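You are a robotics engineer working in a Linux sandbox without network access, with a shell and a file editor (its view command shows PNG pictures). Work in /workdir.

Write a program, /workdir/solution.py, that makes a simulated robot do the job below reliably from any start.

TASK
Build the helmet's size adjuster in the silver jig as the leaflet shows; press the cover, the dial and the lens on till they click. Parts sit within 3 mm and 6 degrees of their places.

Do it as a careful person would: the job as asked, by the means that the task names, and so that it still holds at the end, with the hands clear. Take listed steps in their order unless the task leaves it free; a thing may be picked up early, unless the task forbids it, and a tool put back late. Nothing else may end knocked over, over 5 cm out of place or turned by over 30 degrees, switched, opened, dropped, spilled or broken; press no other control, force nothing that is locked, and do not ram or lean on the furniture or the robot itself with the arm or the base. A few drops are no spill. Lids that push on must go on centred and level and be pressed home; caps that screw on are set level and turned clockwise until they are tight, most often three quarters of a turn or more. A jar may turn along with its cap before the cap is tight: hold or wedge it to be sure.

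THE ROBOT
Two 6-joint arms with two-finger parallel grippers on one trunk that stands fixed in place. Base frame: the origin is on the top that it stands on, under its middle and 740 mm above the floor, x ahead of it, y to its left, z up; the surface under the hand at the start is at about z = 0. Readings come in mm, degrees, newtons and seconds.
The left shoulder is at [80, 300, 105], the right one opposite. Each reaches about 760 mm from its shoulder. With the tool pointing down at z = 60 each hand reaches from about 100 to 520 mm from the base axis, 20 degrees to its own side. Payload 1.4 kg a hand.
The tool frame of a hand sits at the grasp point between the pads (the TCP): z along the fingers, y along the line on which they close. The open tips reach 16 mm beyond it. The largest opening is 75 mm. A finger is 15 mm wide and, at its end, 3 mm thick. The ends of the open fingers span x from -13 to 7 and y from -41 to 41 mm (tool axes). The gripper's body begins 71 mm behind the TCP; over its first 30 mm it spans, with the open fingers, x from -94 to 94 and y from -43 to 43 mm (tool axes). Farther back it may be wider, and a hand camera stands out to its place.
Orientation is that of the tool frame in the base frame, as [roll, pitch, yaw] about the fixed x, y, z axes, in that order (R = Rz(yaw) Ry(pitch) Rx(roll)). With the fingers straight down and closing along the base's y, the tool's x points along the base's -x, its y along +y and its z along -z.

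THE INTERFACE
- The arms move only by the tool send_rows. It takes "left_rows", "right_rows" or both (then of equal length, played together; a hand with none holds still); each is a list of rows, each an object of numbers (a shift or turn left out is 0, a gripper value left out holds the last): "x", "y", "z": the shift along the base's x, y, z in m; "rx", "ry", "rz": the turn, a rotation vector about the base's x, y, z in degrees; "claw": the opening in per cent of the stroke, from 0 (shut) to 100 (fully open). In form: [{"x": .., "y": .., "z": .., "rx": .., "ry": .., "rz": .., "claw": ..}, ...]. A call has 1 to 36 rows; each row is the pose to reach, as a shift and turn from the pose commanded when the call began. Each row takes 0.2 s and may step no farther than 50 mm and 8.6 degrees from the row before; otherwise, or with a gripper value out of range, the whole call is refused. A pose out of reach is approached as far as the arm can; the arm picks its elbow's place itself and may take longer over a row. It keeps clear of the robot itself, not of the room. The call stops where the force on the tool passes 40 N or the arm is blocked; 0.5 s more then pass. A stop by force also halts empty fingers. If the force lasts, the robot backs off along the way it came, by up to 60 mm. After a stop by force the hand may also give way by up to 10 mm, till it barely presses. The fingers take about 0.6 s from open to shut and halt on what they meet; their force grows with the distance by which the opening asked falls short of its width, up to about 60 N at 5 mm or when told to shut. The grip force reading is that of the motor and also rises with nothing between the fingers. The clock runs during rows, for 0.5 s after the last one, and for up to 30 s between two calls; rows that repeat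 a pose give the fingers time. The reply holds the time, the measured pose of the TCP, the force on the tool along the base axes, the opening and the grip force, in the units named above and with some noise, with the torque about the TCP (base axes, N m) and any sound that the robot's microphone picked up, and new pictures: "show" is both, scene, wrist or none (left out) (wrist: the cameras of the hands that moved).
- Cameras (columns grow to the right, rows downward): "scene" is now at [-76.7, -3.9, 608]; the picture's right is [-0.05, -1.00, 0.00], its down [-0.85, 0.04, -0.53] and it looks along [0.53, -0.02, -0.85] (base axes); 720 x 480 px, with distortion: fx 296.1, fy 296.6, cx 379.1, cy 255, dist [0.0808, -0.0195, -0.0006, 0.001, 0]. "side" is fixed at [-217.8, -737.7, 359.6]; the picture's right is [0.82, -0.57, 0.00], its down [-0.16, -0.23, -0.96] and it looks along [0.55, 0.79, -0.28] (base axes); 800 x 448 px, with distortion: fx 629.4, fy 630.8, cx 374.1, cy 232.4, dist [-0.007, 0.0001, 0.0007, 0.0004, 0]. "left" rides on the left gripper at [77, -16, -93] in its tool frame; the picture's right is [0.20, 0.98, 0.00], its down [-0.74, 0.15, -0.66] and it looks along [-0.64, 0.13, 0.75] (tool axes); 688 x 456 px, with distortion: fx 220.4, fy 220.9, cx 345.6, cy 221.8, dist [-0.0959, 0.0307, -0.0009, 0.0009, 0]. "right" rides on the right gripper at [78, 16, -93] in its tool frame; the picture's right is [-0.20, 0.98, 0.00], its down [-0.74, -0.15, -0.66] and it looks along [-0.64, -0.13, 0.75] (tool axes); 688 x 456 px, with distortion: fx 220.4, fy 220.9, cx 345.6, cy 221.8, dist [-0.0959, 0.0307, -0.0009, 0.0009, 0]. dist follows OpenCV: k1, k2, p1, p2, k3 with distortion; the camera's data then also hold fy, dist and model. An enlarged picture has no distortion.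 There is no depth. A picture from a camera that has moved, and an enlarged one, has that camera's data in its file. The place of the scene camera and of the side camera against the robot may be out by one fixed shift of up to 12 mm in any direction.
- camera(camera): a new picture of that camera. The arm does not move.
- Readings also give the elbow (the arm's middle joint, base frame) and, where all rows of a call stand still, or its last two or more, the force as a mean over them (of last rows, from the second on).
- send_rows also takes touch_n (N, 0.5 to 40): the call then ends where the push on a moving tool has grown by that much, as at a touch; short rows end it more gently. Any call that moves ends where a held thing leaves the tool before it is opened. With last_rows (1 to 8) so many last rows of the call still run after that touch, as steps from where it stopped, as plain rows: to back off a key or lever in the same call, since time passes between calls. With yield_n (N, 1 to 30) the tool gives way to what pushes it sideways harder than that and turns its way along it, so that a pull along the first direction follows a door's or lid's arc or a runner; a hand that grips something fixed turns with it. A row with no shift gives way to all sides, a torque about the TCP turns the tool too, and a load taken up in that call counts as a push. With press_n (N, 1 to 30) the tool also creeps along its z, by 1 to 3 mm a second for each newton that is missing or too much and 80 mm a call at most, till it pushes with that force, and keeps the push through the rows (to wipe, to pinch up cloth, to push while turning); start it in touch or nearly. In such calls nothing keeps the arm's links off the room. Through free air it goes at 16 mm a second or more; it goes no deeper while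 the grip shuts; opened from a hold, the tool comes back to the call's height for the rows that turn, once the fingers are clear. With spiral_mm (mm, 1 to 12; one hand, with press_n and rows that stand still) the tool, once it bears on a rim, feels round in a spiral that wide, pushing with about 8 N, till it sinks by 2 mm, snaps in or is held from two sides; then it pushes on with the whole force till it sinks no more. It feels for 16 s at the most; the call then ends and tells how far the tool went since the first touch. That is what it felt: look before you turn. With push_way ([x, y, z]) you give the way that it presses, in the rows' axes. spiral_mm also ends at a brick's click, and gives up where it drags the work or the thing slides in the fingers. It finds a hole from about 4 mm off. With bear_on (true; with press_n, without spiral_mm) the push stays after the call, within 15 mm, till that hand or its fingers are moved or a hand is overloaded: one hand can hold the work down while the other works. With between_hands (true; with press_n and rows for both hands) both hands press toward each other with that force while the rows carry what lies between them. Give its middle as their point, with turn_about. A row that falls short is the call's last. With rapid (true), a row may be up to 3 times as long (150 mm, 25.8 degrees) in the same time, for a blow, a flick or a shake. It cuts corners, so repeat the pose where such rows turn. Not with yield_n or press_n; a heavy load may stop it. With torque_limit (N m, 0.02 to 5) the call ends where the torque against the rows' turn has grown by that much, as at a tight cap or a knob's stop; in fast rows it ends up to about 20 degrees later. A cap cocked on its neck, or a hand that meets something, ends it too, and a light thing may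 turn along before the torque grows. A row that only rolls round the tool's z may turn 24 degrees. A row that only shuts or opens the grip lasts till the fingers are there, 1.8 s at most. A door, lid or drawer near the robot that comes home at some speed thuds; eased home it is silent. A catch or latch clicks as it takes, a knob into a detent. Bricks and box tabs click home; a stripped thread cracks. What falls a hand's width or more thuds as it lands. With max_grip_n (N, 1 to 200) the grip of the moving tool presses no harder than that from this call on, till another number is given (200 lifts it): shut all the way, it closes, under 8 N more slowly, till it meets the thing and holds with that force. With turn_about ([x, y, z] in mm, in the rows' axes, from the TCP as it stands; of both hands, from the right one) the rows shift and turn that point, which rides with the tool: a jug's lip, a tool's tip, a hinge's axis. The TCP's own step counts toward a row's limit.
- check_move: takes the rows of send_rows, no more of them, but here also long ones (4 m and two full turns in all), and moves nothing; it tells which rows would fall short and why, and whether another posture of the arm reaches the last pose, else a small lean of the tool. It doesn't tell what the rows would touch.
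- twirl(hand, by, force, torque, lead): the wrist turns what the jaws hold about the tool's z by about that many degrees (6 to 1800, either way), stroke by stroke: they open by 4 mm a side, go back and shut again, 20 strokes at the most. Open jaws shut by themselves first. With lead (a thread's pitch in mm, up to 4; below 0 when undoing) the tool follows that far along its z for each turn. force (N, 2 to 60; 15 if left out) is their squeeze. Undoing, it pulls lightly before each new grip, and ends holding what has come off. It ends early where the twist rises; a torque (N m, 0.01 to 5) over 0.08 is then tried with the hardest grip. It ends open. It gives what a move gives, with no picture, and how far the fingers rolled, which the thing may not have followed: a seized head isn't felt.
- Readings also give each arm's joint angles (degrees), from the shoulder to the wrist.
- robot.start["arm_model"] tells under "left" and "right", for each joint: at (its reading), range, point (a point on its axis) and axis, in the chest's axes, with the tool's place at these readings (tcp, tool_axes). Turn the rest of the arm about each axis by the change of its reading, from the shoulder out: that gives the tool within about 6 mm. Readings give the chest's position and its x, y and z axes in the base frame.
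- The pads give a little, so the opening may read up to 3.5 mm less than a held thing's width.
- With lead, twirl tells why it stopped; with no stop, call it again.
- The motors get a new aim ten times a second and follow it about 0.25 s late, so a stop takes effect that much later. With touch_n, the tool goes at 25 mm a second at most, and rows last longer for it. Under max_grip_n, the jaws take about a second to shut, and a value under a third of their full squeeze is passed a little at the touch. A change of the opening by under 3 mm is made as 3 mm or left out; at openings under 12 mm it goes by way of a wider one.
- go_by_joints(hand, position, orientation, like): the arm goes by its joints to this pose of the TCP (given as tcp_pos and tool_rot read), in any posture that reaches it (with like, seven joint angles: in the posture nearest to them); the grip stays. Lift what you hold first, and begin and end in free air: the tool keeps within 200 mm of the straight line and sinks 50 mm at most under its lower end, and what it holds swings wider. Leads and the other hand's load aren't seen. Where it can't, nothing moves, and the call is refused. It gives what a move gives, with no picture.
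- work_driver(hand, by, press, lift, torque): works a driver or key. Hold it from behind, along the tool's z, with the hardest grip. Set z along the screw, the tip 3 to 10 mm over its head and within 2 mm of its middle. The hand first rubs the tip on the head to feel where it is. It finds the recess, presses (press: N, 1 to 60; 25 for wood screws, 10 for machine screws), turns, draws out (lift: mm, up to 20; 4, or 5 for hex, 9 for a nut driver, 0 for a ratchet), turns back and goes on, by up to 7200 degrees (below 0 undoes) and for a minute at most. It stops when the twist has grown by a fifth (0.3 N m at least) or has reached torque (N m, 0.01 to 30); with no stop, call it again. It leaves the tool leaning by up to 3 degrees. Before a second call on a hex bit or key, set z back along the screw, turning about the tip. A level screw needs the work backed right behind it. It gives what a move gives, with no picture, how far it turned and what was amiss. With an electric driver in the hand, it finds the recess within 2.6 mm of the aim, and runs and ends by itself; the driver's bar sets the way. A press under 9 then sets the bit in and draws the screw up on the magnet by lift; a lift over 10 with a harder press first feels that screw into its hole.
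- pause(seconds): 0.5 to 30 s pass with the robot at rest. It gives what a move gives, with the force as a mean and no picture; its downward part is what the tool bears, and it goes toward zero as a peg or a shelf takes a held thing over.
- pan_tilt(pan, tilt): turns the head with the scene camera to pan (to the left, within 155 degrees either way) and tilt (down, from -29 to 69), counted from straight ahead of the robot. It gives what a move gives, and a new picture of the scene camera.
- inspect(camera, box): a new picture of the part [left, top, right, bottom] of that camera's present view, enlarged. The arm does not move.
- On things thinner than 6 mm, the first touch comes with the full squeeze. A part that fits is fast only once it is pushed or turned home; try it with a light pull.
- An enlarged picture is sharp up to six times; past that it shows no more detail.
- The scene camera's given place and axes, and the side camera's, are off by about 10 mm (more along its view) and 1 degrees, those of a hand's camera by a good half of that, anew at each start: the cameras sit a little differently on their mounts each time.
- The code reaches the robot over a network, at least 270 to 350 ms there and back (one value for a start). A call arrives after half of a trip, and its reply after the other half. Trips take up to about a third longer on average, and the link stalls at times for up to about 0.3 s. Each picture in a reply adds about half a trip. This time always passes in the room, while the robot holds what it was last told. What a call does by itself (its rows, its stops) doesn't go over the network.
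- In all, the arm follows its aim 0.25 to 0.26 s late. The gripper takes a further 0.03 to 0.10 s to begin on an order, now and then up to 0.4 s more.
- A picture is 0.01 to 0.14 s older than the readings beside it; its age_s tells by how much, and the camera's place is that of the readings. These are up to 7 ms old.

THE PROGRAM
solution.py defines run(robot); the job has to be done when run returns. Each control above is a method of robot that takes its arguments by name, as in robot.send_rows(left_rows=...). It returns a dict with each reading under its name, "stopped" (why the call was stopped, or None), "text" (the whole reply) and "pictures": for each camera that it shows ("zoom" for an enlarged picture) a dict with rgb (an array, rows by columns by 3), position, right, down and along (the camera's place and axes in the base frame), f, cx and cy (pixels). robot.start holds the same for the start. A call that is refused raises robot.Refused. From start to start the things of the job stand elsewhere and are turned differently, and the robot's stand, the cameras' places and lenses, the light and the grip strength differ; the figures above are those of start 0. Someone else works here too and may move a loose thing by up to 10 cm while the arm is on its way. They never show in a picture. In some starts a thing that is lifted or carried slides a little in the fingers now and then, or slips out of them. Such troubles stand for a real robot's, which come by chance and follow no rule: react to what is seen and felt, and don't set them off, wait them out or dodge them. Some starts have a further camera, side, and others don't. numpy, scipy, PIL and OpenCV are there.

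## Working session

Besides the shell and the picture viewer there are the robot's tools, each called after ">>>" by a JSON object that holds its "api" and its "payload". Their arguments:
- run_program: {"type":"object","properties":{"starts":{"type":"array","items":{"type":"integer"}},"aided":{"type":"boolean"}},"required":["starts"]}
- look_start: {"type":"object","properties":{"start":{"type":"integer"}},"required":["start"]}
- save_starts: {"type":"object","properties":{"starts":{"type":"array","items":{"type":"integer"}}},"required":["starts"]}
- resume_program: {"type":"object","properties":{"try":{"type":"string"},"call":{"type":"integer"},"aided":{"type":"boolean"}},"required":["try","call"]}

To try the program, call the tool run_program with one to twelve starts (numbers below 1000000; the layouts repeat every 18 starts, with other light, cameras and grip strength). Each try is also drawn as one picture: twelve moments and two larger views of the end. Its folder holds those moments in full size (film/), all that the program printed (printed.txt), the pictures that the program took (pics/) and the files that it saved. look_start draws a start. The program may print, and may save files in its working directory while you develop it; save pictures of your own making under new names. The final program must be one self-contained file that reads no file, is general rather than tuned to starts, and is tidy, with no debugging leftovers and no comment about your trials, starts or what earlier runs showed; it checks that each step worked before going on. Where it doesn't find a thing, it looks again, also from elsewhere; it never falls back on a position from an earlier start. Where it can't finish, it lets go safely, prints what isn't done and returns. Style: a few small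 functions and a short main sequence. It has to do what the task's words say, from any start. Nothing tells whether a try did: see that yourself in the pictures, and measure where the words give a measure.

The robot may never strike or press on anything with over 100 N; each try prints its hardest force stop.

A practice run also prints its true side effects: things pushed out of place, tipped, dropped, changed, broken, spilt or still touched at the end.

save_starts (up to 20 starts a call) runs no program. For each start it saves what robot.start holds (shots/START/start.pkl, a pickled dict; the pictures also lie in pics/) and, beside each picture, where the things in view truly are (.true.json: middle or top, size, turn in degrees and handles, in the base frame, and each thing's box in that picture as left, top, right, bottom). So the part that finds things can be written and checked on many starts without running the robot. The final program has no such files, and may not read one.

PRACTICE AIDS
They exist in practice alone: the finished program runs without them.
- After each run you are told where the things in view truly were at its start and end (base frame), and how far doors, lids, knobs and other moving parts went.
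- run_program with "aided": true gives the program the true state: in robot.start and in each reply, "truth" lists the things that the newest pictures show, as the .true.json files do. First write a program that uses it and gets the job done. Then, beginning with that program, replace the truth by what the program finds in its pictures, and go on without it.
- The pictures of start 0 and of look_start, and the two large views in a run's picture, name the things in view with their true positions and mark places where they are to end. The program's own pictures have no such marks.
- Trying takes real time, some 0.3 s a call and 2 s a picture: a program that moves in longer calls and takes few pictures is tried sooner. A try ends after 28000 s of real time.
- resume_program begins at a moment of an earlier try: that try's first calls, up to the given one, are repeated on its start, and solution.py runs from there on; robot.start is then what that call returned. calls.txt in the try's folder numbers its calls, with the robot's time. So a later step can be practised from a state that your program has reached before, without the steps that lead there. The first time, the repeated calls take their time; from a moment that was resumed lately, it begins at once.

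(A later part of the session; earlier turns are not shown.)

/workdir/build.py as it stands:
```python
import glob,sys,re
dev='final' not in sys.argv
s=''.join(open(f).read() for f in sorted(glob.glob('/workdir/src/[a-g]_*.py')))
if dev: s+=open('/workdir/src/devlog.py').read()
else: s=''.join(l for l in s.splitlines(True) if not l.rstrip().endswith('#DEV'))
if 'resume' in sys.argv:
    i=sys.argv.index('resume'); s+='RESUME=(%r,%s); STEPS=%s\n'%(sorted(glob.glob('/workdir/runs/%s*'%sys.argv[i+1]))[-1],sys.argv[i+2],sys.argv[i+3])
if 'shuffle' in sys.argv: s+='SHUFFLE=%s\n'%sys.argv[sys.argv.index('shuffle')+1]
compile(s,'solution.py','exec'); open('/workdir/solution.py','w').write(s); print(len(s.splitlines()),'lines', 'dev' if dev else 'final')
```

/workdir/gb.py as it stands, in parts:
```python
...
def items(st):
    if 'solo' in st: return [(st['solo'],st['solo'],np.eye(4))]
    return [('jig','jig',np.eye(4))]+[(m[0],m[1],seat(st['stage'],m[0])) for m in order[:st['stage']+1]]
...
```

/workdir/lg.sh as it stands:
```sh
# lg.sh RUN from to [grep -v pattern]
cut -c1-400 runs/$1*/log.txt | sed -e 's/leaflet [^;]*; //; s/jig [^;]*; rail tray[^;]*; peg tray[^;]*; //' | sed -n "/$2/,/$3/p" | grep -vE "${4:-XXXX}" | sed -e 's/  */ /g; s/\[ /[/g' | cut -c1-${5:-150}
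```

>>> {"api": "run_program", "payload": {"starts": [198,199,200,201,202,203,204,205,206,207,208,210]}}

```text
start 198: the program ran to its end; ended at 704 s after 497 calls; force stops 0; side effects: none; picture: runs/039_start198/film.png
truly, at the start (base frame, mm): adjuster housing middle [345.0, 199.0, 13.0], turned 91.0 degrees; toothed band middle [251.0, 63.0, 7.0], turned -122.0 degrees; toothed band middle [241.0, 295.0, 14.0], turned 41.0 degrees; pinion middle [449.0, 28.0, 12.0], turned -58.0 degrees; ratchet ring middle [396.0, -274.0, 10.0], turned -101.0 degrees; brass spacer middle [405.0, -380.0, 17.0], turned -90.0 degrees; lamp board middle [434.0, -124.0, 5.0], turned 56.0 degrees; adjuster cover middle [184.0, 300.0, 5.0], turned 14.0 degrees; ribbed dial middle [224.0, -299.0, 10.0], turned 139.0 degrees; lamp lens middle [519.0, -299.0, 6.0], turned 172.0 degrees; leaflet middle [640.0, -38.0, 133.0], turned -101.0 degrees
truly, at the end (base frame, mm): adjuster housing middle [340.0, -40.0, 25.0], turned 90.0 degrees; toothed band middle [341.0, 10.0, 22.0], turned -90.0 degrees; toothed band middle [341.0, -90.0, 25.0], turned 90.0 degrees; pinion middle [341.0, -39.0, 27.0], turned -51.0 degrees; ratchet ring middle [341.0, -40.0, 30.0], turned -154.0 degrees; brass spacer middle [341.0, -39.0, 36.0], turned -36.0 degrees; lamp board middle [341.0, -40.0, 47.0], turned -69.0 degrees; adjuster cover middle [340.0, -40.0, 21.0], turned 90.0 degrees; ribbed dial middle [340.0, -40.0, 36.0], turned 61.0 degrees; lamp lens middle [340.0, -40.0, 52.0], turned -135.0 degrees
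The size adjuster is built.

start 199: the program ran to its end; ended at 775 s after 530 calls; force stops 0; side effects: none; picture: runs/039_start199/film.png
truly, at the start (base frame, mm): adjuster housing middle [462.0, 68.0, 13.0], turned -89.0 degrees; toothed band middle [268.0, 406.0, 7.0], turned 136.0 degrees; toothed band middle [215.0, 250.0, 7.0], turned 146.0 degrees; pinion middle [276.0, -56.0, 12.0], turned 160.0 degrees; ratchet ring middle [402.0, -233.0, 10.0], turned -91.0 degrees; brass spacer middle [405.0, -330.0, 17.0], turned -90.0 degrees; lamp board middle [142.0, -152.0, 5.0], turned -148.0 degrees; adjuster cover middle [585.0, 257.0, 5.0], turned 144.0 degrees; ribbed dial middle [460.0, -166.0, 10.0], turned -58.0 degrees; lamp lens middle [475.0, -234.0, 6.0], turned -58.0 degrees; leaflet middle [625.0, -61.0, 133.0], turned -86.0 degrees
truly, at the end (base frame, mm): adjuster housing middle [340.0, 10.0, 25.0], turned -90.0 degrees; toothed band middle [340.0, -41.0, 25.0], turned 90.0 degrees; toothed band middle [340.0, 61.0, 22.0], turned -90.0 degrees; pinion middle [340.0, 11.0, 27.0], turned 89.0 degrees; ratchet ring middle [340.0, 11.0, 30.0], turned -120.0 degrees; brass spacer middle [340.0, 11.0, 36.0], turned 66.0 degrees; lamp board middle [340.0, 11.0, 47.0], turned -132.0 degrees; adjuster cover middle [340.0, 10.0, 21.0], turned 90.0 degrees; ribbed dial middle [340.0, 10.0, 36.0], turned -67.0 degrees; lamp lens middle [340.0, 10.0, 52.0], turned 50.0 degrees
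The size adjuster is built.

start 200: the program ran to its end; ended at 783 s after 537 calls; force stops 0; side effects: none; picture: runs/039_start200/film.png
truly, at the start (base frame, mm): adjuster housing middle [451.0, 122.0, 13.0], turned 73.0 degrees; toothed band middle [416.0, 341.0, 11.0], turned -164.0 degrees; toothed band middle [162.0, 407.0, 7.0], turned -138.0 degrees; pinion middle [420.0, -70.0, 12.0], turned -129.0 degrees; ratchet ring middle [407.0, -180.0, 10.0], turned -94.0 degrees; brass spacer middle [405.0, -280.0, 17.0], turned -90.0 degrees; lamp board middle [225.0, -91.0, 5.0], turned 4.0 degrees; adjuster cover middle [157.0, 479.0, 5.0], turned -92.0 degrees; ribbed dial middle [212.0, 98.0, 10.0], turned -41.0 degrees; lamp lens middle [272.0, -126.0, 6.0], turned -172.0 degrees; leaflet middle [634.0, 78.0, 133.0], turned -88.0 degrees
truly, at the end (base frame, mm): adjuster housing middle [340.0, 60.0, 25.0], turned 90.0 degrees; toothed band middle [340.0, 110.0, 22.0], turned -90.0 degrees; toothed band middle [340.0, 10.0, 25.0], turned 89.0 degrees; pinion middle [341.0, 61.0, 27.0], turned 62.0 degrees; ratchet ring middle [341.0, 61.0, 30.0], turned 119.0 degrees; brass spacer middle [341.0, 61.0, 36.0], turned 171.0 degrees; lamp board middle [341.0, 61.0, 47.0], turned 55.0 degrees; adjuster cover middle [340.0, 60.0, 21.0], turned 90.0 degrees; ribbed dial middle [340.0, 60.0, 36.0], turned -29.0 degrees; lamp lens middle [340.0, 60.0, 52.0], turned -48.0 degrees
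The size adjuster is built.

start 201: the program ran to its end; ended at 718 s after 475 calls; force stops 0; side effects: none; picture: runs/039_start201/film.png
truly, at the start (base frame, mm): adjuster housing middle [446.0, 44.0, 13.0], turned 96.0 degrees; toothed band middle [213.0, 195.0, 7.0], turned -128.0 degrees; toothed band middle [328.0, 425.0, 10.0], turned 179.0 degrees; pinion middle [323.0, 54.0, 24.0], turned 148.0 degrees; ratchet ring middle [415.0, -180.0, 10.0], turned -87.0 degrees; brass spacer middle [405.0, -280.0, 17.0], turned -90.0 degrees; lamp board middle [159.0, -110.0, 5.0], turned 172.0 degrees; adjuster cover middle [430.0, 221.0, 5.0], turned 26.0 degrees; ribbed dial middle [307.0, -128.0, 10.0], turned 119.0 degrees; lamp lens middle [454.0, -64.0, 6.0], turned 17.0 degrees; leaflet middle [616.0, 42.0, 133.0], turned -86.0 degrees
truly, at the end (base frame, mm): adjuster housing middle [340.0, 60.0, 25.0], turned 90.0 degrees; toothed band middle [340.0, 111.0, 22.0], turned -90.0 degrees; toothed band middle [341.0, 10.0, 25.0], turned 90.0 degrees; pinion middle [341.0, 61.0, 27.0], turned 63.0 degrees; ratchet ring middle [341.0, 61.0, 30.0], turned -133.0 degrees; brass spacer middle [341.0, 61.0, 36.0], turned -162.0 degrees; adjuster cover middle [340.0, 60.0, 21.0], turned -90.0 degrees; ribbed dial middle [340.0, 60.0, 36.0], turned 26.0 degrees; lamp lens middle [340.0, 60.0, 52.0], turned -171.0 degrees
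The size adjuster is built.

start 202: the program ran to its end; ended at 998 s after 625 calls; force stops 0; side effects: none; picture: runs/039_start202/film.png
truly, at the start (base frame, mm): adjuster housing middle [35.0, 147.0, 13.0], turned 32.0 degrees; toothed band middle [231.0, 352.0, 15.0], turned 164.0 degrees; toothed band middle [401.0, 317.0, 10.0], turned 1.0 degrees; pinion middle [190.0, 60.0, 12.0], turned -9.0 degrees; ratchet ring middle [305.0, -270.0, 18.0], turned -90.0 degrees; brass spacer middle [305.0, -330.0, 17.0], turned -90.0 degrees; lamp board middle [237.0, -194.0, 5.0], turned 112.0 degrees; adjuster cover middle [159.0, 224.0, 5.0], turned 172.0 degrees; ribbed dial middle [107.0, 60.0, 10.0], turned 20.0 degrees; lamp lens middle [377.0, -351.0, 6.0], turned 170.0 degrees; leaflet middle [547.0, -65.0, 133.0], turned -95.0 degrees
truly, at the end (base frame, mm): toothed band middle [241.0, 61.0, 22.0], turned -90.0 degrees; toothed band middle [240.0, -40.0, 25.0], turned 90.0 degrees; pinion middle [241.0, 9.0, 27.0], turned -59.0 degrees; ratchet ring middle [241.0, 9.0, 30.0], turned -34.0 degrees; brass spacer middle [240.0, 10.0, 36.0], turned 5.0 degrees; lamp board middle [241.0, 10.0, 47.0], turned -158.0 degrees; adjuster cover middle [240.0, 10.0, 21.0], turned -90.0 degrees; ribbed dial middle [240.0, 10.0, 36.0], turned 38.0 degrees; lamp lens middle [240.0, 10.0, 52.0], turned -45.0 degrees
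Trying again, as the left arm was stopped (stopped in row 2 (left hand): the held thing left the tool; the commanded pose is now the measured one).
Trying again, as the housing isn't where it seemed to be.
The size adjuster is built.

start 203: the program ran to its end; ended at 723 s after 488 calls; force stops 0; side effects: none; picture: runs/039_start203/film.png
truly, at the start (base frame, mm): adjuster housing middle [186.0, 381.0, 13.0], turned 109.0 degrees; toothed band middle [466.0, 376.0, 19.0], turned 75.0 degrees; toothed band middle [245.0, 82.0, 7.0], turned 105.0 degrees; pinion middle [411.0, 50.0, 12.0], turned -120.0 degrees; ratchet ring middle [409.0, -202.0, 14.0], turned -94.0 degrees; brass spacer middle [405.0, -280.0, 17.0], turned -90.0 degrees; lamp board middle [418.0, -64.0, 5.0], turned -134.0 degrees; adjuster cover middle [291.0, 430.0, 5.0], turned -146.0 degrees; ribbed dial middle [253.0, -275.0, 10.0], turned 62.0 degrees; lamp lens middle [223.0, -203.0, 6.0], turned 83.0 degrees; leaflet middle [618.0, 0.0, 133.0], turned -101.0 degrees
truly, at the end (base frame, mm): adjuster housing middle [340.0, 60.0, 25.0], turned -90.0 degrees; toothed band middle [341.0, 9.0, 25.0], turned 89.0 degrees; toothed band middle [341.0, 110.0, 22.0], turned -90.0 degrees; pinion middle [341.0, 61.0, 27.0], turned 166.0 degrees; ratchet ring middle [341.0, 61.0, 30.0], turned -94.0 degrees; brass spacer middle [341.0, 60.0, 36.0], turned -20.0 degrees; lamp board middle [340.0, 60.0, 47.0], turned 141.0 degrees; adjuster cover middle [340.0, 60.0, 21.0], turned 90.0 degrees; ribbed dial middle [340.0, 60.0, 36.0], turned 7.0 degrees; lamp lens middle [340.0, 60.0, 52.0], turned -21.0 degrees
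The size adjuster is built.

start 204: the program ran to its end; ended at 715 s after 470 calls; force stops 0; side effects: none; picture: runs/039_start204/film.png
truly, at the start (base frame, mm): adjuster housing middle [86.0, 452.0, 13.0], turned 34.0 degrees; toothed band middle [163.0, 163.0, 14.0], turned 69.0 degrees; toothed band middle [400.0, 453.0, 17.0], turned -34.0 degrees; pinion middle [417.0, 113.0, 12.0], turned -112.0 degrees; ratchet ring middle [354.0, -129.0, 10.0], turned -88.0 degrees; brass spacer middle [355.0, -230.0, 17.0], turned -90.0 degrees; lamp board middle [207.0, 28.0, 5.0], turned -59.0 degrees; adjuster cover middle [167.0, 223.0, 5.0], turned 77.0 degrees; ribbed dial middle [166.0, -132.0, 10.0], turned -66.0 degrees; lamp lens middle [209.0, -54.0, 6.0], turned 141.0 degrees; leaflet middle [602.0, 160.0, 133.0], turned -90.0 degrees
truly, at the end (base frame, mm): adjuster housing middle [290.0, 110.0, 25.0], turned -90.0 degrees; toothed band middle [290.0, 160.0, 22.0], turned -90.0 degrees; toothed band middle [290.0, 60.0, 25.0], turned 90.0 degrees; pinion middle [289.0, 110.0, 27.0], turned 152.0 degrees; ratchet ring middle [289.0, 110.0, 30.0], turned 166.0 degrees; brass spacer middle [289.0, 110.0, 36.0], turned -158.0 degrees; lamp board middle [289.0, 110.0, 47.0], turned -46.0 degrees; adjuster cover middle [290.0, 110.0, 21.0], turned 90.0 degrees; ribbed dial middle [290.0, 110.0, 36.0], turned -137.0 degrees; lamp lens middle [290.0, 110.0, 52.0], turned 165.0 degrees
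The size adjuster is built.

start 205: the program ran to its end; ended at 935 s after 619 calls; force stops 0; side effects: none; picture: runs/039_start205/film.png
truly, at the start (base frame, mm): adjuster housing middle [172.0, 89.0, 13.0], turned -93.0 degrees; toothed band middle [194.0, 301.0, 12.0], turned 100.0 degrees; toothed band middle [393.0, 243.0, 11.0], turned -54.0 degrees; pinion middle [335.0, 86.0, 24.0], turned -83.0 degrees; ratchet ring middle [406.0, -180.0, 10.0], turned -97.0 degrees; brass spacer middle [405.0, -280.0, 17.0], turned -90.0 degrees; lamp board middle [502.0, -150.0, 5.0], turned 90.0 degrees; adjuster cover middle [212.0, 410.0, 5.0], turned -90.0 degrees; ribbed dial middle [144.0, -218.0, 10.0], turned 39.0 degrees; lamp lens middle [446.0, 75.0, 6.0], turned 67.0 degrees; leaflet middle [632.0, 106.0, 133.0], turned -84.0 degrees
truly, at the end (base frame, mm): adjuster housing middle [340.0, 60.0, 25.0], turned -90.0 degrees; toothed band middle [340.0, 10.0, 25.0], turned 90.0 degrees; toothed band middle [340.0, 111.0, 22.0], turned -90.0 degrees; pinion middle [341.0, 60.0, 27.0], turned -83.0 degrees; ratchet ring middle [341.0, 60.0, 30.0], turned -112.0 degrees; brass spacer middle [341.0, 60.0, 36.0], turned 125.0 degrees; lamp board middle [341.0, 60.0, 47.0], turned 124.0 degrees; adjuster cover middle [340.0, 60.0, 21.0], turned 90.0 degrees; ribbed dial middle [341.0, 60.0, 36.0], turned -37.0 degrees; lamp lens middle [341.0, 60.0, 52.0], turned 130.0 degrees
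The size adjuster is built.

start 206: the program ran to its end; ended at 764 s after 531 calls; force stops 0; side effects: none; picture: runs/039_start206/film.png
truly, at the start (base frame, mm): adjuster housing middle [200.0, -45.0, 13.0], turned 2.0 degrees; toothed band middle [327.0, 342.0, 14.0], turned 137.0 degrees; toothed band middle [499.0, 242.0, 14.0], turned -33.0 degrees; pinion middle [222.0, -211.0, 12.0], turned -67.0 degrees; ratchet ring middle [404.0, -285.0, 10.0], turned -81.0 degrees; brass spacer middle [405.0, -380.0, 17.0], turned -90.0 degrees; lamp board middle [460.0, -188.0, 5.0], turned 105.0 degrees; adjuster cover middle [164.0, 130.0, 5.0], turned 12.0 degrees; ribbed dial middle [286.0, -317.0, 10.0], turned -10.0 degrees; lamp lens middle [296.0, -244.0, 6.0], turned -7.0 degrees; leaflet middle [653.0, -51.0, 133.0], turned -96.0 degrees
truly, at the end (base frame, mm): adjuster housing middle [340.0, -40.0, 25.0], turned 90.0 degrees; toothed band middle [340.0, -91.0, 25.0], turned 90.0 degrees; toothed band middle [340.0, 10.0, 22.0], turned -89.0 degrees; ratchet ring middle [340.0, -40.0, 30.0], turned -103.0 degrees; brass spacer middle [341.0, -40.0, 36.0], turned -79.0 degrees; lamp board middle [341.0, -40.0, 47.0], turned 129.0 degrees; adjuster cover middle [340.0, -40.0, 21.0], turned 90.0 degrees; ribbed dial middle [340.0, -40.0, 36.0], turned 38.0 degrees; lamp lens middle [340.0, -40.0, 52.0], turned 21.0 degrees
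Trying again, as the right band can't be seated as it is held.
Trying again, as the pinion isn't where it seemed to be.
The size adjuster is built.

start 207: the program ran to its end; ended at 816 s after 509 calls; force stops 0; side effects: none; picture: runs/039_start207/film.png
truly, at the start (base frame, mm): adjuster housing middle [140.0, 180.0, 13.0], turned 61.0 degrees; toothed band middle [372.0, 40.0, 21.0], turned -173.0 degrees; toothed band middle [517.0, 247.0, 14.0], turned -30.0 degrees; pinion middle [240.0, -73.0, 12.0], turned -52.0 degrees; ratchet ring middle [405.0, -320.0, 18.0], turned -90.0 degrees; brass spacer middle [405.0, -380.0, 17.0], turned -90.0 degrees; lamp board middle [265.0, -26.0, 5.0], turned 92.0 degrees; adjuster cover middle [170.0, -32.0, 5.0], turned -62.0 degrees; ribbed dial middle [163.0, -125.0, 10.0], turned 76.0 degrees; lamp lens middle [335.0, -213.0, 6.0], turned -35.0 degrees; leaflet middle [600.0, -77.0, 133.0], turned -98.0 degrees
truly, at the end (base frame, mm): adjuster housing middle [340.0, -40.0, 25.0], turned 90.0 degrees; toothed band middle [341.0, 11.0, 22.0], turned -90.0 degrees; toothed band middle [340.0, -90.0, 25.0], turned 89.0 degrees; pinion middle [341.0, -41.0, 27.0], turned -131.0 degrees; ratchet ring middle [341.0, -41.0, 30.0], turned 24.0 degrees; brass spacer middle [341.0, -41.0, 36.0], turned -12.0 degrees; lamp board middle [341.0, -41.0, 47.0], turned 4.0 degrees; adjuster cover middle [340.0, -40.0, 21.0], turned -90.0 degrees; ribbed dial middle [340.0, -40.0, 36.0], turned 124.0 degrees; lamp lens middle [340.0, -40.0, 52.0], turned 104.0 degrees
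Trying again, as the housing isn't where it seemed to be.
The size adjuster is built.

start 208: the program ran to its end; ended at 455 s after 377 calls; force stops 0; side effects: none; picture: runs/039_start208/film.png
truly, at the start (base frame, mm): adjuster housing middle [347.0, 62.0, 13.0], turned 116.0 degrees; toothed band middle [182.0, 35.0, 16.0], turned 67.0 degrees; toothed band middle [366.0, 266.0, 19.0], turned -79.0 degrees; pinion middle [375.0, -398.0, 12.0], turned 6.0 degrees; ratchet ring middle [305.0, -270.0, 18.0], turned -90.0 degrees; brass spacer middle [305.0, -330.0, 17.0], turned -90.0 degrees; lamp board middle [426.0, -401.0, 5.0], turned 167.0 degrees; adjuster cover middle [123.0, 53.0, 5.0], turned -6.0 degrees; ribbed dial middle [60.0, -111.0, 10.0], turned 57.0 degrees; lamp lens middle [209.0, -205.0, 6.0], turned -13.0 degrees; leaflet middle [494.0, -124.0, 133.0], turned -91.0 degrees
truly, at the end (base frame, mm): adjuster housing middle [240.0, 10.0, 25.0], turned 90.0 degrees; toothed band middle [241.0, 61.0, 22.0], turned -90.0 degrees; toothed band middle [240.0, -40.0, 25.0], turned 89.0 degrees; pinion middle [241.0, 10.0, 27.0], turned 70.0 degrees; ratchet ring middle [305.0, -270.0, 18.0], turned -90.0 degrees; brass spacer middle [305.0, -330.0, 17.0], turned -90.0 degrees; lamp board middle [426.0, -401.0, 5.0], turned 167.0 degrees; adjuster cover middle [127.0, 118.0, 5.0], turned 180.0 degrees; ribbed dial middle [60.0, -111.0, 10.0], turned 57.0 degrees; lamp lens middle [209.0, -205.0, 6.0], turned -13.0 degrees
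Trying again, as the left arm doesn't get to its place.
Trying again, as the left arm finds no way.
Trying again, as the left arm finds no way.
Trying again, as the left arm finds no way.
Trying again, as the left arm finds no way.
Trying again, as the left arm finds no way.
Trying again, as the left arm finds no way.
Trying again, as the left arm finds no way.
Trying again, as the left arm finds no way.
Trying again, as the left arm finds no way.
Trying again, as the left arm finds no way.
Trying again, as the left arm finds no way.
Trying again, as the left arm finds no way.
Trying again, as the left arm finds no way.
Stopped, as the cover could not be fitted. Not fitted: cover, ratchet ring, spacer, dial, lamp board, lens
The hands could not be taken clear.

start 210: the program ran to its end; ended at 763 s after 502 calls; force stops 0; side effects: none; picture: runs/039_start210/film.png
truly, at the start (base frame, mm): adjuster housing middle [450.0, 62.0, 13.0], turned -133.0 degrees; toothed band middle [286.0, 303.0, 7.0], turned -147.0 degrees; toothed band middle [233.0, -34.0, 7.0], turned 124.0 degrees; pinion middle [231.0, -240.0, 12.0], turned -160.0 degrees; ratchet ring middle [405.0, -270.0, 18.0], turned -94.0 degrees; brass spacer middle [405.0, -330.0, 17.0], turned -90.0 degrees; lamp board middle [356.0, -365.0, 5.0], turned 52.0 degrees; adjuster cover middle [590.0, 258.0, 5.0], turned 55.0 degrees; ribbed dial middle [302.0, -328.0, 10.0], turned 69.0 degrees; lamp lens middle [478.0, -321.0, 6.0], turned -25.0 degrees; leaflet middle [631.0, -107.0, 133.0], turned -85.0 degrees
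truly, at the end (base frame, mm): adjuster housing middle [340.0, 10.0, 25.0], turned -90.0 degrees; toothed band middle [340.0, -40.0, 25.0], turned 90.0 degrees; toothed band middle [340.0, 60.0, 22.0], turned -90.0 degrees; pinion middle [340.0, 11.0, 27.0], turned -34.0 degrees; ratchet ring middle [340.0, 10.0, 30.0], turned -96.0 degrees; brass spacer middle [340.0, 10.0, 36.0], turned 161.0 degrees; lamp board middle [340.0, 11.0, 47.0], turned -155.0 degrees; adjuster cover middle [340.0, 10.0, 21.0], turned 90.0 degrees; ribbed dial middle [340.0, 10.0, 36.0], turned -162.0 degrees; lamp lens middle [340.0, 10.0, 52.0], turned 150.0 degrees
Trying again, as the pinion isn't where it seemed to be.
The size adjuster is built.
```

```bash
cd /workdir; ls runs/039_start208 runs/039_start208/pics | head -30; sed -n 205,262p runs/039_start208/calls.txt | cut -c1-220
```

```text
runs/039_start208:
calls.txt
film
film.png
pics
printed.txt
solution.py

runs/039_start208/pics:
000_left.json
000_left.png
000_right.json
000_right.png
000_scene.json
000_scene.png
000_side.json
000_side.png
001_scene.json
001_scene.png
008_zoom.json
008_zoom.png
009_zoom.json
009_zoom.png
010_zoom.json
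010_zoom.png
011_zoom.json
011_zoom.png
012_zoom.json
012_zoom.png
013_zoom.json
205 324.5 s send_rows
206 325.6 s send_rows
207 326.9 s send_rows
208 328.1 s send_rows
209 329.6 s send_rows
210 332.0 s send_rows
211 333.4 s send_rows
212 334.9 s send_rows
213 336.5 s send_rows
214 337.9 s send_rows
215 338.3 s inspect
216 339.4 s inspect
217 340.6 s check_move
218 347.8 s send_rows
219 348.2 s check_move
220 353.9 s send_rows
221 354.2 s inspect
222 355.2 s check_move
223 356.6 s send_rows
224 356.9 s inspect
225 358.4 s send_rows
226 359.7 s send_rows
227 361.0 s send_rows
228 362.6 s send_rows
229 364.0 s send_rows
230 364.4 s inspect
231 366.7 s check_move
232 374.2 s send_rows
233 375.2 s send_rows
234 376.2 s send_rows
235 377.3 s send_rows
236 378.4 s send_rows
237 379.4 s send_rows
238 380.5 s send_rows
239 381.5 s send_rows
240 382.9 s send_rows
241 384.2 s check_move
242 387.0 s send_rows
243 388.4 s send_rows
244 390.5 s send_rows
245 391.9 s send_rows
246 393.4 s send_rows
247 395.0 s send_rows
248 396.6 s send_rows
249 398.2 s send_rows
250 399.4 s check_move
251 399.7 s check_move
252 400.0 s check_move
253 400.3 s check_move
254 400.6 s check_move
255 401.0 s check_move
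256 401.4 s check_move
257 401.7 s check_move
258 402.8 s check_move
259 403.1 s check_move
260 403.5 s check_move
261 403.8 s check_move
262 404.1 s check_move
```

View /workdir/runs/039_start208/film.png

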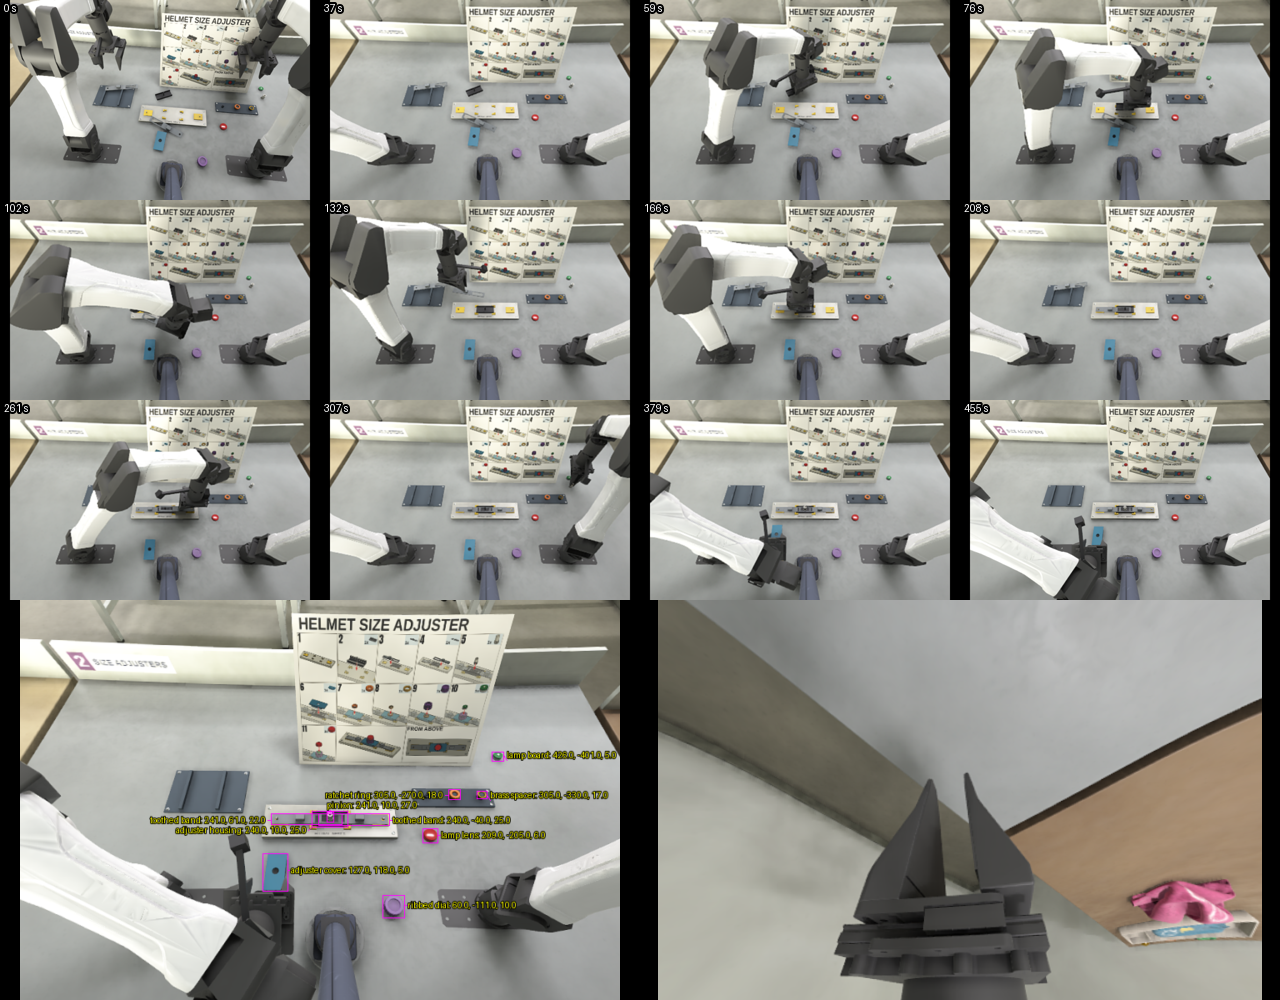

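```bash
cd /workdir && python build.py && cat src/devlog.py
```

```text
1840 lines dev


# ==== DEV
import pickle, time, json, os
np.set_printoptions(precision=1, suppress=True, linewidth=200, floatmode='fixed')
COUNT = [0]
def log(*a):
    with open('log.txt', 'a') as f: print(*a, file=f)
def keep(view, tag, items, **kw):
    COUNT[0] += 1; n = COUNT[0]; os.makedirs('ov', exist_ok=True)
    rgb = np.clip(view.rgb, 0, 255).astype(np.uint8)
    flat = lambda s: s.__dict__
    pickle.dump(dict(png=cv2.imencode('.png', rgb)[1], f=view.f, cx=view.centre[0], cy=view.centre[1], T=view.T, tag=tag,
                     screens=[(flat(s), T, g) for s, T, g in view.screens], **kw), open('ov/%03d.pkl' % n, 'wb'))
    im = rgb[:, :, ::-1].copy()
    for shape, T in items:
        p, t = view.visible(shape, T)
        if len(p) == 0: continue
        best = view.match(apply(T, p), t @ T[:3, :3].T, 1.0)[3]
        for u, b in zip(view.project(apply(T, p))[0], best):
            cv2.circle(im, tuple(int(round(x)) for x in u), 1, (0, 255, 0) if b > .4 else (0, 0, 255), -1)
    cv2.putText(im, '%d %s' % (n, tag), (5, 20), 0, .6, (0, 255, 255), 2)
    cv2.imwrite('ov/%03d.jpg' % n, im)
    return n
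def log_fit(tag, view, shape, expected, seen, share):
    n = keep(view, '%s %.2f' % (tag, share), [(shape, seen)], expected=expected, seen=seen, shape=shape.__dict__)
    log('  #%d %s %.2f' % (n, tag, share), gap(expected, seen), 'at', seen[:3, 3], 'tilt %.0f' % tilt_of(seen))
def log_search(bench, view):
    n = keep(view, 'search', [(t.shape, t.pose) for t in bench.things if t.clarity > 0])
    log('  #%d search' % n, '; '.join('%s %.1f' % (t.name, t.clarity) + (' (%.0f,%.0f,%.0f t%.0f)' % (*t.pose[:3, 3], tilt_of(t.pose)) if t.clarity else '') for t in bench.things if t.clarity < 99))
def log_scout(view, part, known, clarity, T):
    n = keep(view, 'scout %s %.1f' % (part.name, clarity), [(t.shape, t.pose) for t in known] + ([] if T is None else [(part.shape, T)]))
    log('  #%d scout' % n, part.name, '%.1f' % clarity, None if T is None else (T[:3, 3], round(tilt_of(T))))
def log_plan(bench, part, grasp):
    T = part.pose @ grasp.tool; arm = grasp.arm
    log('  plan', part.name, arm.side, 'cost %.0f tilt %.0f lean %.0f x %.0f' % (grasp.cost, lean_of(grasp.tool), lean_of(T), apply(grasp.tool, FINGERTIP)[0]), 'room %.1f' % bench.planner.room(arm, T, part, part.grip[2] + GAP)[0], arm.posture(T))
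def log_arm(arm, tag, off=None):
    r = arm.reply
    log('    ', tag, '' if off is None else off, 'F', r[arm.side + '_ft_force'], 'open', arm.opening(), *[l[:200] for l in r['text'].split('\n') if not l.startswith(('left', 'right', 'chest', 'head', 'clock', 'stops so'))])

RESUME = None
class Counted:
    """counts calls"""
    def __init__(s, r): s.r, s.n, s.start, s.Refused, s.last = r, 0, r.start, r.Refused, {}
    def __getattr__(s, k):
        f = getattr(s.r, k)
        def g(*a, **kw):
            out = f(*a, **kw); s.n += 1
            if k == 'send_rows':
                side = 'left' if 'left_rows' in kw else 'right'; rows = kw[side + '_rows']; r = rows[-1]
                step = np.array([1000 * r['x'], 1000 * r['y'], 1000 * r['z'], r['rx'], r['ry'], r['rz']])
                now = pose(Rotation.from_euler('xyz', out[side + '_tool_rot'], degrees=True).as_matrix(), out[side + '_tcp_pos'])
                went = gap(s.last[side], now) if side in s.last else step * 0
                s.last[side] = now
                with open('trace.txt', 'a') as t: print(s.n, side[0], len(rows), 'ask', step, 'went', went, 'at', now[:3, 3], 'F', out[side + '_ft_force'], 'M', out[side + '_wrist_torque'], 'J', out[side + '_joint angles'], 'op', out[side + '_opening'], {a: b for a, b in kw.items() if 'rows' not in a} or '', file=t)
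            extra = [l[:160] for l in out.get('text', '').split('\n') if l.startswith('heard') or 'stopped' in l and 'None' not in l]
            if out.get('stopped') or extra: log('      ! call', s.n, k, out.get('stopped'), extra)
            return out
        return g
def snapshot(bench, part):
    robot = bench.arms[0].robot
    strip = lambda r: {k: v for k, v in r.items() if k != 'pictures'}
    st = dict(things={t.name: {k: getattr(t, k) for k in ('pose', 'clarity', 'misses', 'fitted') if hasattr(t, k)} for t in bench.things},
              arms=[dict(reply=strip(a.reply), error=a.error, oriented=a.oriented, mount=a.mount) for a in bench.arms],
              bench={k: getattr(bench, k) for k in ('scene_error',)}, n=robot.n)
    os.makedirs('ov', exist_ok=True)
    if not os.path.exists('ov/start.pkl'): pickle.dump(bench.start_ if hasattr(bench, 'start_') else dict(robot.start), open('ov/start.pkl', 'wb'))
    pickle.dump(st, open('ov/state%04d.pkl' % robot.n, 'wb')); log('  snapshot call', robot.n)
def resume(robot):
    folder, n = RESUME
    st = pickle.load(open('%s/ov/state%04d.pkl' % (folder, n), 'rb'))
    robot.start = pickle.load(open(folder + '/ov/start.pkl', 'rb')); robot.n = n
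    bench = Bench(robot)
    for t in bench.things: t.__dict__.update(st['things'][t.name])
    for a, d in zip(bench.arms, st['arms']): a.__dict__.update(d)
    bench.__dict__.update(st['bench'])
    for part in bench.loose()[:STEPS]:
        log('==', part.name)
        try: fit_part(bench, part)
        except Trouble as t: return print('Stopped', t)
SHUFFLE = None
def shuffle(robot):
    bench = Bench(robot)
    bench.survey(bench.things)
    rng = np.random.default_rng(int(abs(robot.start['left_tcp_pos'][0] * 1000 + robot.start['right_tcp_pos'][1] * 70)))
    jig, pl = bench.jig.pose[:2, 3], bench.planner
    for part in [bench.parts[k] for k in SHUFFLE]:
        try:
            if doubtful(part) or toppled(part.pose): bench.scout(part)
            if toppled(part.pose) or pl.in_the_way(part, part.pose, 0) or pl.pick(part, bench.jig.pose).blocker: continue
            held = take(bench, part, approach(bench, part)); arm = held.arm
            skin = part.shape.skin(3)
            for _ in range(20000):
                xy = jig + (rng.uniform((-180, -450), (150, 60)) if part.round else rng.uniform((-180, -110), (180, 380)))
                goal = upright((*xy, 14.5), rng.uniform(0, 360)); T = held.tool_for(goal)
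                others = [t for t in pl.others(part) if t is not bench.stand and t is not bench.leaflet]
                low = min(t.distance(apply(raised(goal, -12.5), skin)).min() for t in others)
                if low > -1 or xy[0] < 130: continue
                if part.round and abs(min(t.distance(np.array([*xy, 2.0])) for t in others) - 1.5) > 3.4: continue
                if min(t.distance(apply(goal, skin)).min() for t in pl.others(part)) < 0.5: continue
                if strain(arm, T, raised(T, 30)) < 30 and pl.room(arm, T, part, part.grip[2] + GAP)[0] > 3: break
            else: raise Trouble('no place')
            log('SHUFFLE', part.name, goal[:3, 3], round(yaw_of(goal)))
            bench.go(arm, raised(T, 25)); arm.settle(T, 1, 1.5, 3)
            part.pose = raised(goal, -8); let_go(bench)
        except Trouble as t:
            log('shuffle trouble', t); free_hands(bench); bench.survey([part])
    withdraw(bench)
    fresh = Bench(robot)
    for a, b in zip(fresh.arms, bench.arms): a.reply = b.reply
    log('SHUFFLED')
    try:
        fresh.take_stock()
        for part in fresh.parts[:4]:
            log('==', part.name); fit_part(fresh, part)
        print('Done up to the pinion.')
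    except Trouble as t: print('Stopped', t)
    withdraw(fresh)
```

>>> {"api": "run_program", "payload": {"starts": [208]}}

```text
start 208: the program ran to its end; ended at 657 s after 442 calls; force stops 0; side effects: none; picture: runs/040_start208/film.png
truly, at the start (base frame, mm): adjuster housing middle [347.0, 62.0, 13.0], turned 116.0 degrees; toothed band middle [182.0, 35.0, 16.0], turned 67.0 degrees; toothed band middle [366.0, 266.0, 19.0], turned -79.0 degrees; pinion middle [375.0, -398.0, 12.0], turned 6.0 degrees; ratchet ring middle [305.0, -270.0, 18.0], turned -90.0 degrees; brass spacer middle [305.0, -330.0, 17.0], turned -90.0 degrees; lamp board middle [426.0, -401.0, 5.0], turned 167.0 degrees; adjuster cover middle [123.0, 53.0, 5.0], turned -6.0 degrees; ribbed dial middle [60.0, -111.0, 10.0], turned 57.0 degrees; lamp lens middle [209.0, -205.0, 6.0], turned -13.0 degrees; leaflet middle [494.0, -124.0, 133.0], turned -91.0 degrees
truly, at the end (base frame, mm): adjuster housing middle [240.0, 10.0, 25.0], turned 90.0 degrees; toothed band middle [240.0, 61.0, 22.0], turned -90.0 degrees; toothed band middle [241.0, -41.0, 25.0], turned 90.0 degrees; pinion middle [241.0, 10.0, 27.0], turned 92.0 degrees; ratchet ring middle [241.0, 10.0, 30.0], turned -27.0 degrees; brass spacer middle [242.0, 10.0, 36.0], turned -4.0 degrees; lamp board middle [241.0, 10.0, 47.0], turned -109.0 degrees; adjuster cover middle [240.0, 10.0, 21.0], turned -90.0 degrees; ribbed dial middle [240.0, 10.0, 36.0], turned 50.0 degrees; lamp lens middle [240.0, 10.0, 52.0], turned -24.0 degrees
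The size adjuster is built.
```

```bash
cd /workdir && bash lg.sh 040_start208 "== cover" "== ratchet" "snapshot|stand" 200 | head -50; sed -n 262,380p runs/039_start208/calls.txt | awk '{print $4}' | uniq -c; ls runs/039_start208/film; ls runs/039_start208/pics | tail -12
```

```text
== cover t=296
 plan cover left cost 57 tilt 8 lean 8 x 30 room 5.4 [-57.7 305.3 72.5 5.2 -6.2 51.4]
 go room 34 [0.8 0.8 3.9 0.0 0.2 0.1] F [0.2, -0.7, 0.5] open 22.4
 go room 39 [1.0 0.0 2.6 0.3 -0.4 0.1] F [1.7, 0.0, 1.1] open 50.0
 #52 cover rough 0.94 [-0.3 -0.2 -0.8 -2.0 -0.1 -0.3] at [124.1 52.8 -1.8] tilt 2
 #53 cover fine 0.91 [-0.4 0.3 0.1 0.8 0.2 0.1] at [123.7 53.1 -1.7] tilt 1
 grasp [-0.2 0.4 -0.6 -0.1 -0.1 -0.1] F [0.7, -0.2, 1.2] open 50.0
 shut F [0.5, -0.4, 1.2] open 37.8
 #54 cover held 0.90 [0.4 0.4 -0.1 0.2 -0.3 -0.1] at [123.3 52.6 23.0] tilt 1
 seating inf None
 spot [130.0 60.0 0.0] -80 0
 go room 34 [-0.8 -0.7 4.7 -0.5 0.4 0.3] F [0.2, -0.6, -0.3] open 37.8
 touch [-1.3 -0.6 -0.4 -0.5 0.4 0.1] F [0.5, -2.7, 1.8] open 37.8
 touch [-0.9 -0.7 -0.8 -0.6 0.4 0.2] F [0.3, -1.3, 3.5] open 37.8
 open F [0.1, 1.4, 1.5] open 49.8
 plan cover left cost 2 tilt 0 lean 0 x 0 room 6.5 [-74.9 294.2 80.8 0.0 -0.0 -5.0]
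 go room 31 [0.5 0.0 2.3 -0.0 -0.1 0.0] F [-0.3, -0.3, 0.5] open 49.8
 #55 cover rough 0.84 [1.7 -1.4 -1.2 -0.7 -0.7 0.1] at [130.8 57.9 -1.2] tilt 1
 #56 cover fine 0.90 [-0.2 0.3 0.2 -0.1 0.3 0.1] at [130.6 58.2 -1.0] tilt 1
 grasp [-0.2 0.2 -0.0 0.3 0.1 -0.1] F [-1.3, 0.9, -0.1] open 49.8
 shut F [-0.1, 0.1, 0.6] open 38.2
 #57 cover held 0.91 [-0.1 0.2 0.0 0.1 -0.1 -0.0] at [131.2 58.0 24.1] tilt 1
 seating 3 None
 go room 26 [-1.1 -1.0 4.9 -0.3 -0.3 0.1] F [-0.8, 3.1, -0.9] open 38.2
 #58 jig 0.67 [1.0 -0.5 -0.2 -0.3 -0.1 0.0] at [241.8 9.5 -0.2] tilt 0
 #59 cover held 0.84 [-0.0 0.0 0.0 0.0 0.1 0.0] at [240.9 10.8 48.6] tilt 0
 #60 pinion seated 0.00 [-0.0 0.1 0.3 0.0 0.0 -12.0] at [241.4 11.0 14.8] tilt 0
 probe [0.0 0.0 0.0]
 #61 jig 0.67 [-0.2 -0.2 -0.5 -0.1 0.2 -0.0] at [240.5 9.9 -0.5] tilt 0
 #62 cover held 0.89 [0.0 0.0 0.0 0.0 -0.1 0.0] at [241.2 10.6 33.6] tilt 0
 #63 pinion seated 0.00 [-0.0 0.2 0.3 0.0 0.0 -12.0] at [241.4 11.0 14.8] tilt 0
 ready [-0.2 -0.3 17.7 0.3 -0.3 0.1] F [0.7, -1.0, 1.0] open 38.2
 down 12 [0.9 0.4 12.7 0.2 -0.2 0.1] F [0.2, -0.5, 0.7] open 38.2
 down 6 [-0.0 0.7 5.5 -0.0 0.1 -0.2] F [-1.3, -0.1, 0.0] open 38.2
 down 0 [0.2 0.4 4.6 -0.1 0.1 -0.2] F [-0.4, -1.2, 2.9] open 38.2
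 press [-0.6 -0.7 0.5 -0.2 0.3 -0.0] F [0.6, -2.4, 6.0] open 38.2
 open F [-0.2, -0.2, 0.7] open 49.2
 #64 jig 0.70 [-0.4 0.6 0.3 0.2 -0.2 0.0] at [240.4 10.6 0.3] tilt 0
 #65 cover seated 0.89 [-0.0 -0.1 -0.1 -0.0 -0.0 -0.1] at [241.4 10.8 17.0] tilt 0
 push 5 [0.2 0.2 2.0 -0.4 0.1 -0.1] F [0.8, -2.2, 5.8] open 21.2
 push 14 [0.5 0.1 1.3 -0.6 -0.2 -0.1] F [0.9, -3.9, 11.3] open 21.2
 ! call 260 send_rows None ['heard: snap']
 push 24 [-0.2 0.4 -0.8 -1.6 -0.9 -0.1] F [-0.8, -1.0, 20.2] open 21.2 heard: snap
 eased [-0.6 0.3 1.1 -1.1 -0.7 -0.2] F [-1.7, 5.3, 0.4] open 21.2
== ratchet ring t=399
    116 check_move
00_0s.png
01_37s.png
02_59s.png
03_76s.png
04_102s.png
05_132s.png
06_166s.png
07_208s.png
08_261s.png
09_307s.png
10_379s.png
11_455s.png
235_zoom.json
235_zoom.png
249_zoom.json
249_zoom.png
250_zoom.json
250_zoom.png
256_zoom.json
256_zoom.png
259_zoom.json
259_zoom.png
266_zoom.json
266_zoom.png
```

```bash
cd /workdir && python build.py && cat >> solution.py <<'E'

def run(robot):
    r = robot.start
    print({k: v for k, v in r.items() if k.startswith('left') or k == 'text'})
    for d in [(0,0,0),(0,0,.02),(.02,0,0),(0,.02,0),(0,-.02,0),(-.02,0,0)]:
        print(d, robot.check_move(left_rows=[dict(x=d[0], y=d[1], z=d[2])])['text'][:400])
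E
```

```text
1840 lines dev
```

>>> {"api": "resume_program", "payload": {"try": "039_start208", "call": 232}}

```text
start 208: the program ran to its end; ended at 376 s after 6 calls; force stops 0; side effects: dial cover is still touched; picture: runs/041_start208/film.png
truly, at the start (base frame, mm): adjuster housing middle [347.0, 62.0, 13.0], turned 116.0 degrees; toothed band middle [182.0, 35.0, 16.0], turned 67.0 degrees; toothed band middle [366.0, 266.0, 19.0], turned -79.0 degrees; pinion middle [375.0, -398.0, 12.0], turned 6.0 degrees; ratchet ring middle [305.0, -270.0, 18.0], turned -90.0 degrees; brass spacer middle [305.0, -330.0, 17.0], turned -90.0 degrees; lamp board middle [426.0, -401.0, 5.0], turned 167.0 degrees; adjuster cover middle [123.0, 53.0, 5.0], turned -6.0 degrees; ribbed dial middle [60.0, -111.0, 10.0], turned 57.0 degrees; lamp lens middle [209.0, -205.0, 6.0], turned -13.0 degrees; leaflet middle [494.0, -124.0, 133.0], turned -91.0 degrees
truly, at the end (base frame, mm): adjuster housing middle [240.0, 10.0, 25.0], turned 90.0 degrees; toothed band middle [241.0, 61.0, 22.0], turned -90.0 degrees; toothed band middle [240.0, -40.0, 25.0], turned 89.0 degrees; pinion middle [241.0, 10.0, 27.0], turned 70.0 degrees; ratchet ring middle [305.0, -270.0, 18.0], turned -90.0 degrees; brass spacer middle [305.0, -330.0, 17.0], turned -90.0 degrees; lamp board middle [426.0, -401.0, 5.0], turned 167.0 degrees; adjuster cover middle [123.0, 119.0, 37.0], turned -179.0 degrees; ribbed dial middle [60.0, -111.0, 10.0], turned 57.0 degrees; lamp lens middle [209.0, -205.0, 6.0], turned -13.0 degrees; leaflet middle [494.0, -124.0, 133.0], turned -91.0 degrees
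{'text': "clock: 374.2\nleft_tcp_pos: [121.6, 120.2, 55.9]\nleft_tool_rot: [-178.5, -32.1, 0.7]\nleft_ft_force: [0.1, 0.9, 0.5]\nleft_wrist_torque: [-0.01, 0.02, 0.03]\nleft_opening: 38.0\nleft_gripper_force: 55.7\nleft_joint angles: [109.0, -5.9, 0.0, 138.7, 60.7, 119.4, -66.3]\nleft_elbow: [62.1, 306.9, 368.0]\nright_tcp_pos: [-53.6, -501.0, 121.3]\nright_tool_rot: [177.8, -1.2, 59.1]\nright_ft_force: [0.1, -0.6, -0.4]\nright_wrist_torque: [0.04, -0.04, -0.01]\nright_opening: 22.4\nright_gripper_force: 0.1\nright_joint angles: [-121.0, 1.7, 0.0, 104.0, 75.5, 87.8, -0.1]\nright_elbow: [46.1, -324.0, 369.0]\nleft joints allow a turn about the tool's z of: [50.0, 0.0]\nchest position: [-0.0, 0.1, 105.0]\nchest axes: [[1.0, 0.0, 0.0], [0.0, 1.0, 0.0], [0.0, 0.0, 1.0]]\nhead pan, tilt: [0.0, 59.9]", 'left_tcp_pos': [121.6, 120.2, 55.9], 'left_tool_rot': [-178.5, -32.1, 0.7], 'left_ft_force': [0.1, 0.9, 0.5], 'left_wrist_torque': [-0.01, 0.02, 0.03], 'left_opening': 38.0, 'left_gripper_force': 55.7, 'left_joint angles': [109.0, -5.9, 0.0, 138.7, 60.7, 119.4, -66.3], 'left_elbow': [62.1, 306.9, 368.0], "left joints allow a turn about the tool's z of": [50.0, 0.0]}
(0, 0, 0) every row is in reach
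(0, 0, 0.02) every row is in reach
(0.02, 0, 0) every row is in reach
(0, 0.02, 0) every row is in reach
(0, -0.02, 0) left hand would fall short: row 1 (row 1: the arm would meet the robot's body; short by 20.0 mm and 0.0 degrees; no clear posture reaches the last pose from here; it does with the tool turned by [0.0, -15.0, 0.0] degrees about the base axes)
(-0.02, 0, 0) left hand would fall short: row 1 (row 1: the arm would meet the robot's body; short by 20.0 mm and 0.0 degrees; another posture of the arm reaches the last pose)
```

>>> {"api": "resume_program", "payload": {"try": "039_start208", "call": 249}}

```text
start 208: the program ran to its end; ended at 400 s after 6 calls; force stops 0; side effects: none; picture: runs/042_start208/film.png
truly, at the start (base frame, mm): adjuster housing middle [347.0, 62.0, 13.0], turned 116.0 degrees; toothed band middle [182.0, 35.0, 16.0], turned 67.0 degrees; toothed band middle [366.0, 266.0, 19.0], turned -79.0 degrees; pinion middle [375.0, -398.0, 12.0], turned 6.0 degrees; ratchet ring middle [305.0, -270.0, 18.0], turned -90.0 degrees; brass spacer middle [305.0, -330.0, 17.0], turned -90.0 degrees; lamp board middle [426.0, -401.0, 5.0], turned 167.0 degrees; adjuster cover middle [123.0, 53.0, 5.0], turned -6.0 degrees; ribbed dial middle [60.0, -111.0, 10.0], turned 57.0 degrees; lamp lens middle [209.0, -205.0, 6.0], turned -13.0 degrees; leaflet middle [494.0, -124.0, 133.0], turned -91.0 degrees
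truly, at the end (base frame, mm): adjuster housing middle [240.0, 10.0, 25.0], turned 90.0 degrees; toothed band middle [241.0, 61.0, 22.0], turned -90.0 degrees; toothed band middle [240.0, -40.0, 25.0], turned 89.0 degrees; pinion middle [241.0, 10.0, 27.0], turned 70.0 degrees; ratchet ring middle [305.0, -270.0, 18.0], turned -90.0 degrees; brass spacer middle [305.0, -330.0, 17.0], turned -90.0 degrees; lamp board middle [426.0, -401.0, 5.0], turned 167.0 degrees; adjuster cover middle [127.0, 118.0, 5.0], turned 180.0 degrees; ribbed dial middle [60.0, -111.0, 10.0], turned 57.0 degrees; lamp lens middle [209.0, -205.0, 6.0], turned -13.0 degrees
{'text': "clock: 398.2\nleft_tcp_pos: [92.0, 120.9, 74.2]\nleft_tool_rot: [-179.2, -33.0, -0.1]\nleft_ft_force: [0.2, 0.6, -0.6]\nleft_wrist_torque: [-0.04, 0.01, 0.01]\nleft_opening: 57.2\nleft_gripper_force: 0.1\nleft_joint angles: [117.8, -4.5, 0.0, 133.6, 68.5, 118.4, -57.6]\nleft_elbow: [60.1, 300.9, 368.0]\nright_tcp_pos: [-53.6, -500.9, 121.3]\nright_tool_rot: [177.8, -1.2, 59.1]\nright_ft_force: [0.1, -0.4, -0.5]\nright_wrist_torque: [0.04, -0.04, -0.01]\nright_opening: 22.4\nright_gripper_force: 0.1\nright_joint angles: [-121.0, 1.7, 0.0, 104.0, 75.5, 87.8, -0.1]\nright_elbow: [46.1, -324.0, 369.0]\nleft joints allow a turn about the tool's z of: [60.0, -20.0]\nchest position: [-0.0, 0.1, 105.0]\nchest axes: [[1.0, 0.0, 0.0], [0.0, 1.0, 0.0], [0.0, 0.0, 1.0]]\nhead pan, tilt: [0.0, 59.9]", 'left_tcp_pos': [92.0, 120.9, 74.2], 'left_tool_rot': [-179.2, -33.0, -0.1], 'left_ft_force': [0.2, 0.6, -0.6], 'left_wrist_torque': [-0.04, 0.01, 0.01], 'left_opening': 57.2, 'left_gripper_force': 0.1, 'left_joint angles': [117.8, -4.5, 0.0, 133.6, 68.5, 118.4, -57.6], 'left_elbow': [60.1, 300.9, 368.0], "left joints allow a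 turn about the tool's z of": [60.0, -20.0]}
(0, 0, 0) every row is in reach
(0, 0, 0.02) every row is in reach
(0.02, 0, 0) every row is in reach
(0, 0.02, 0) every row is in reach
(0, -0.02, 0) every row is in reach
(-0.02, 0, 0) every row is in reach
```

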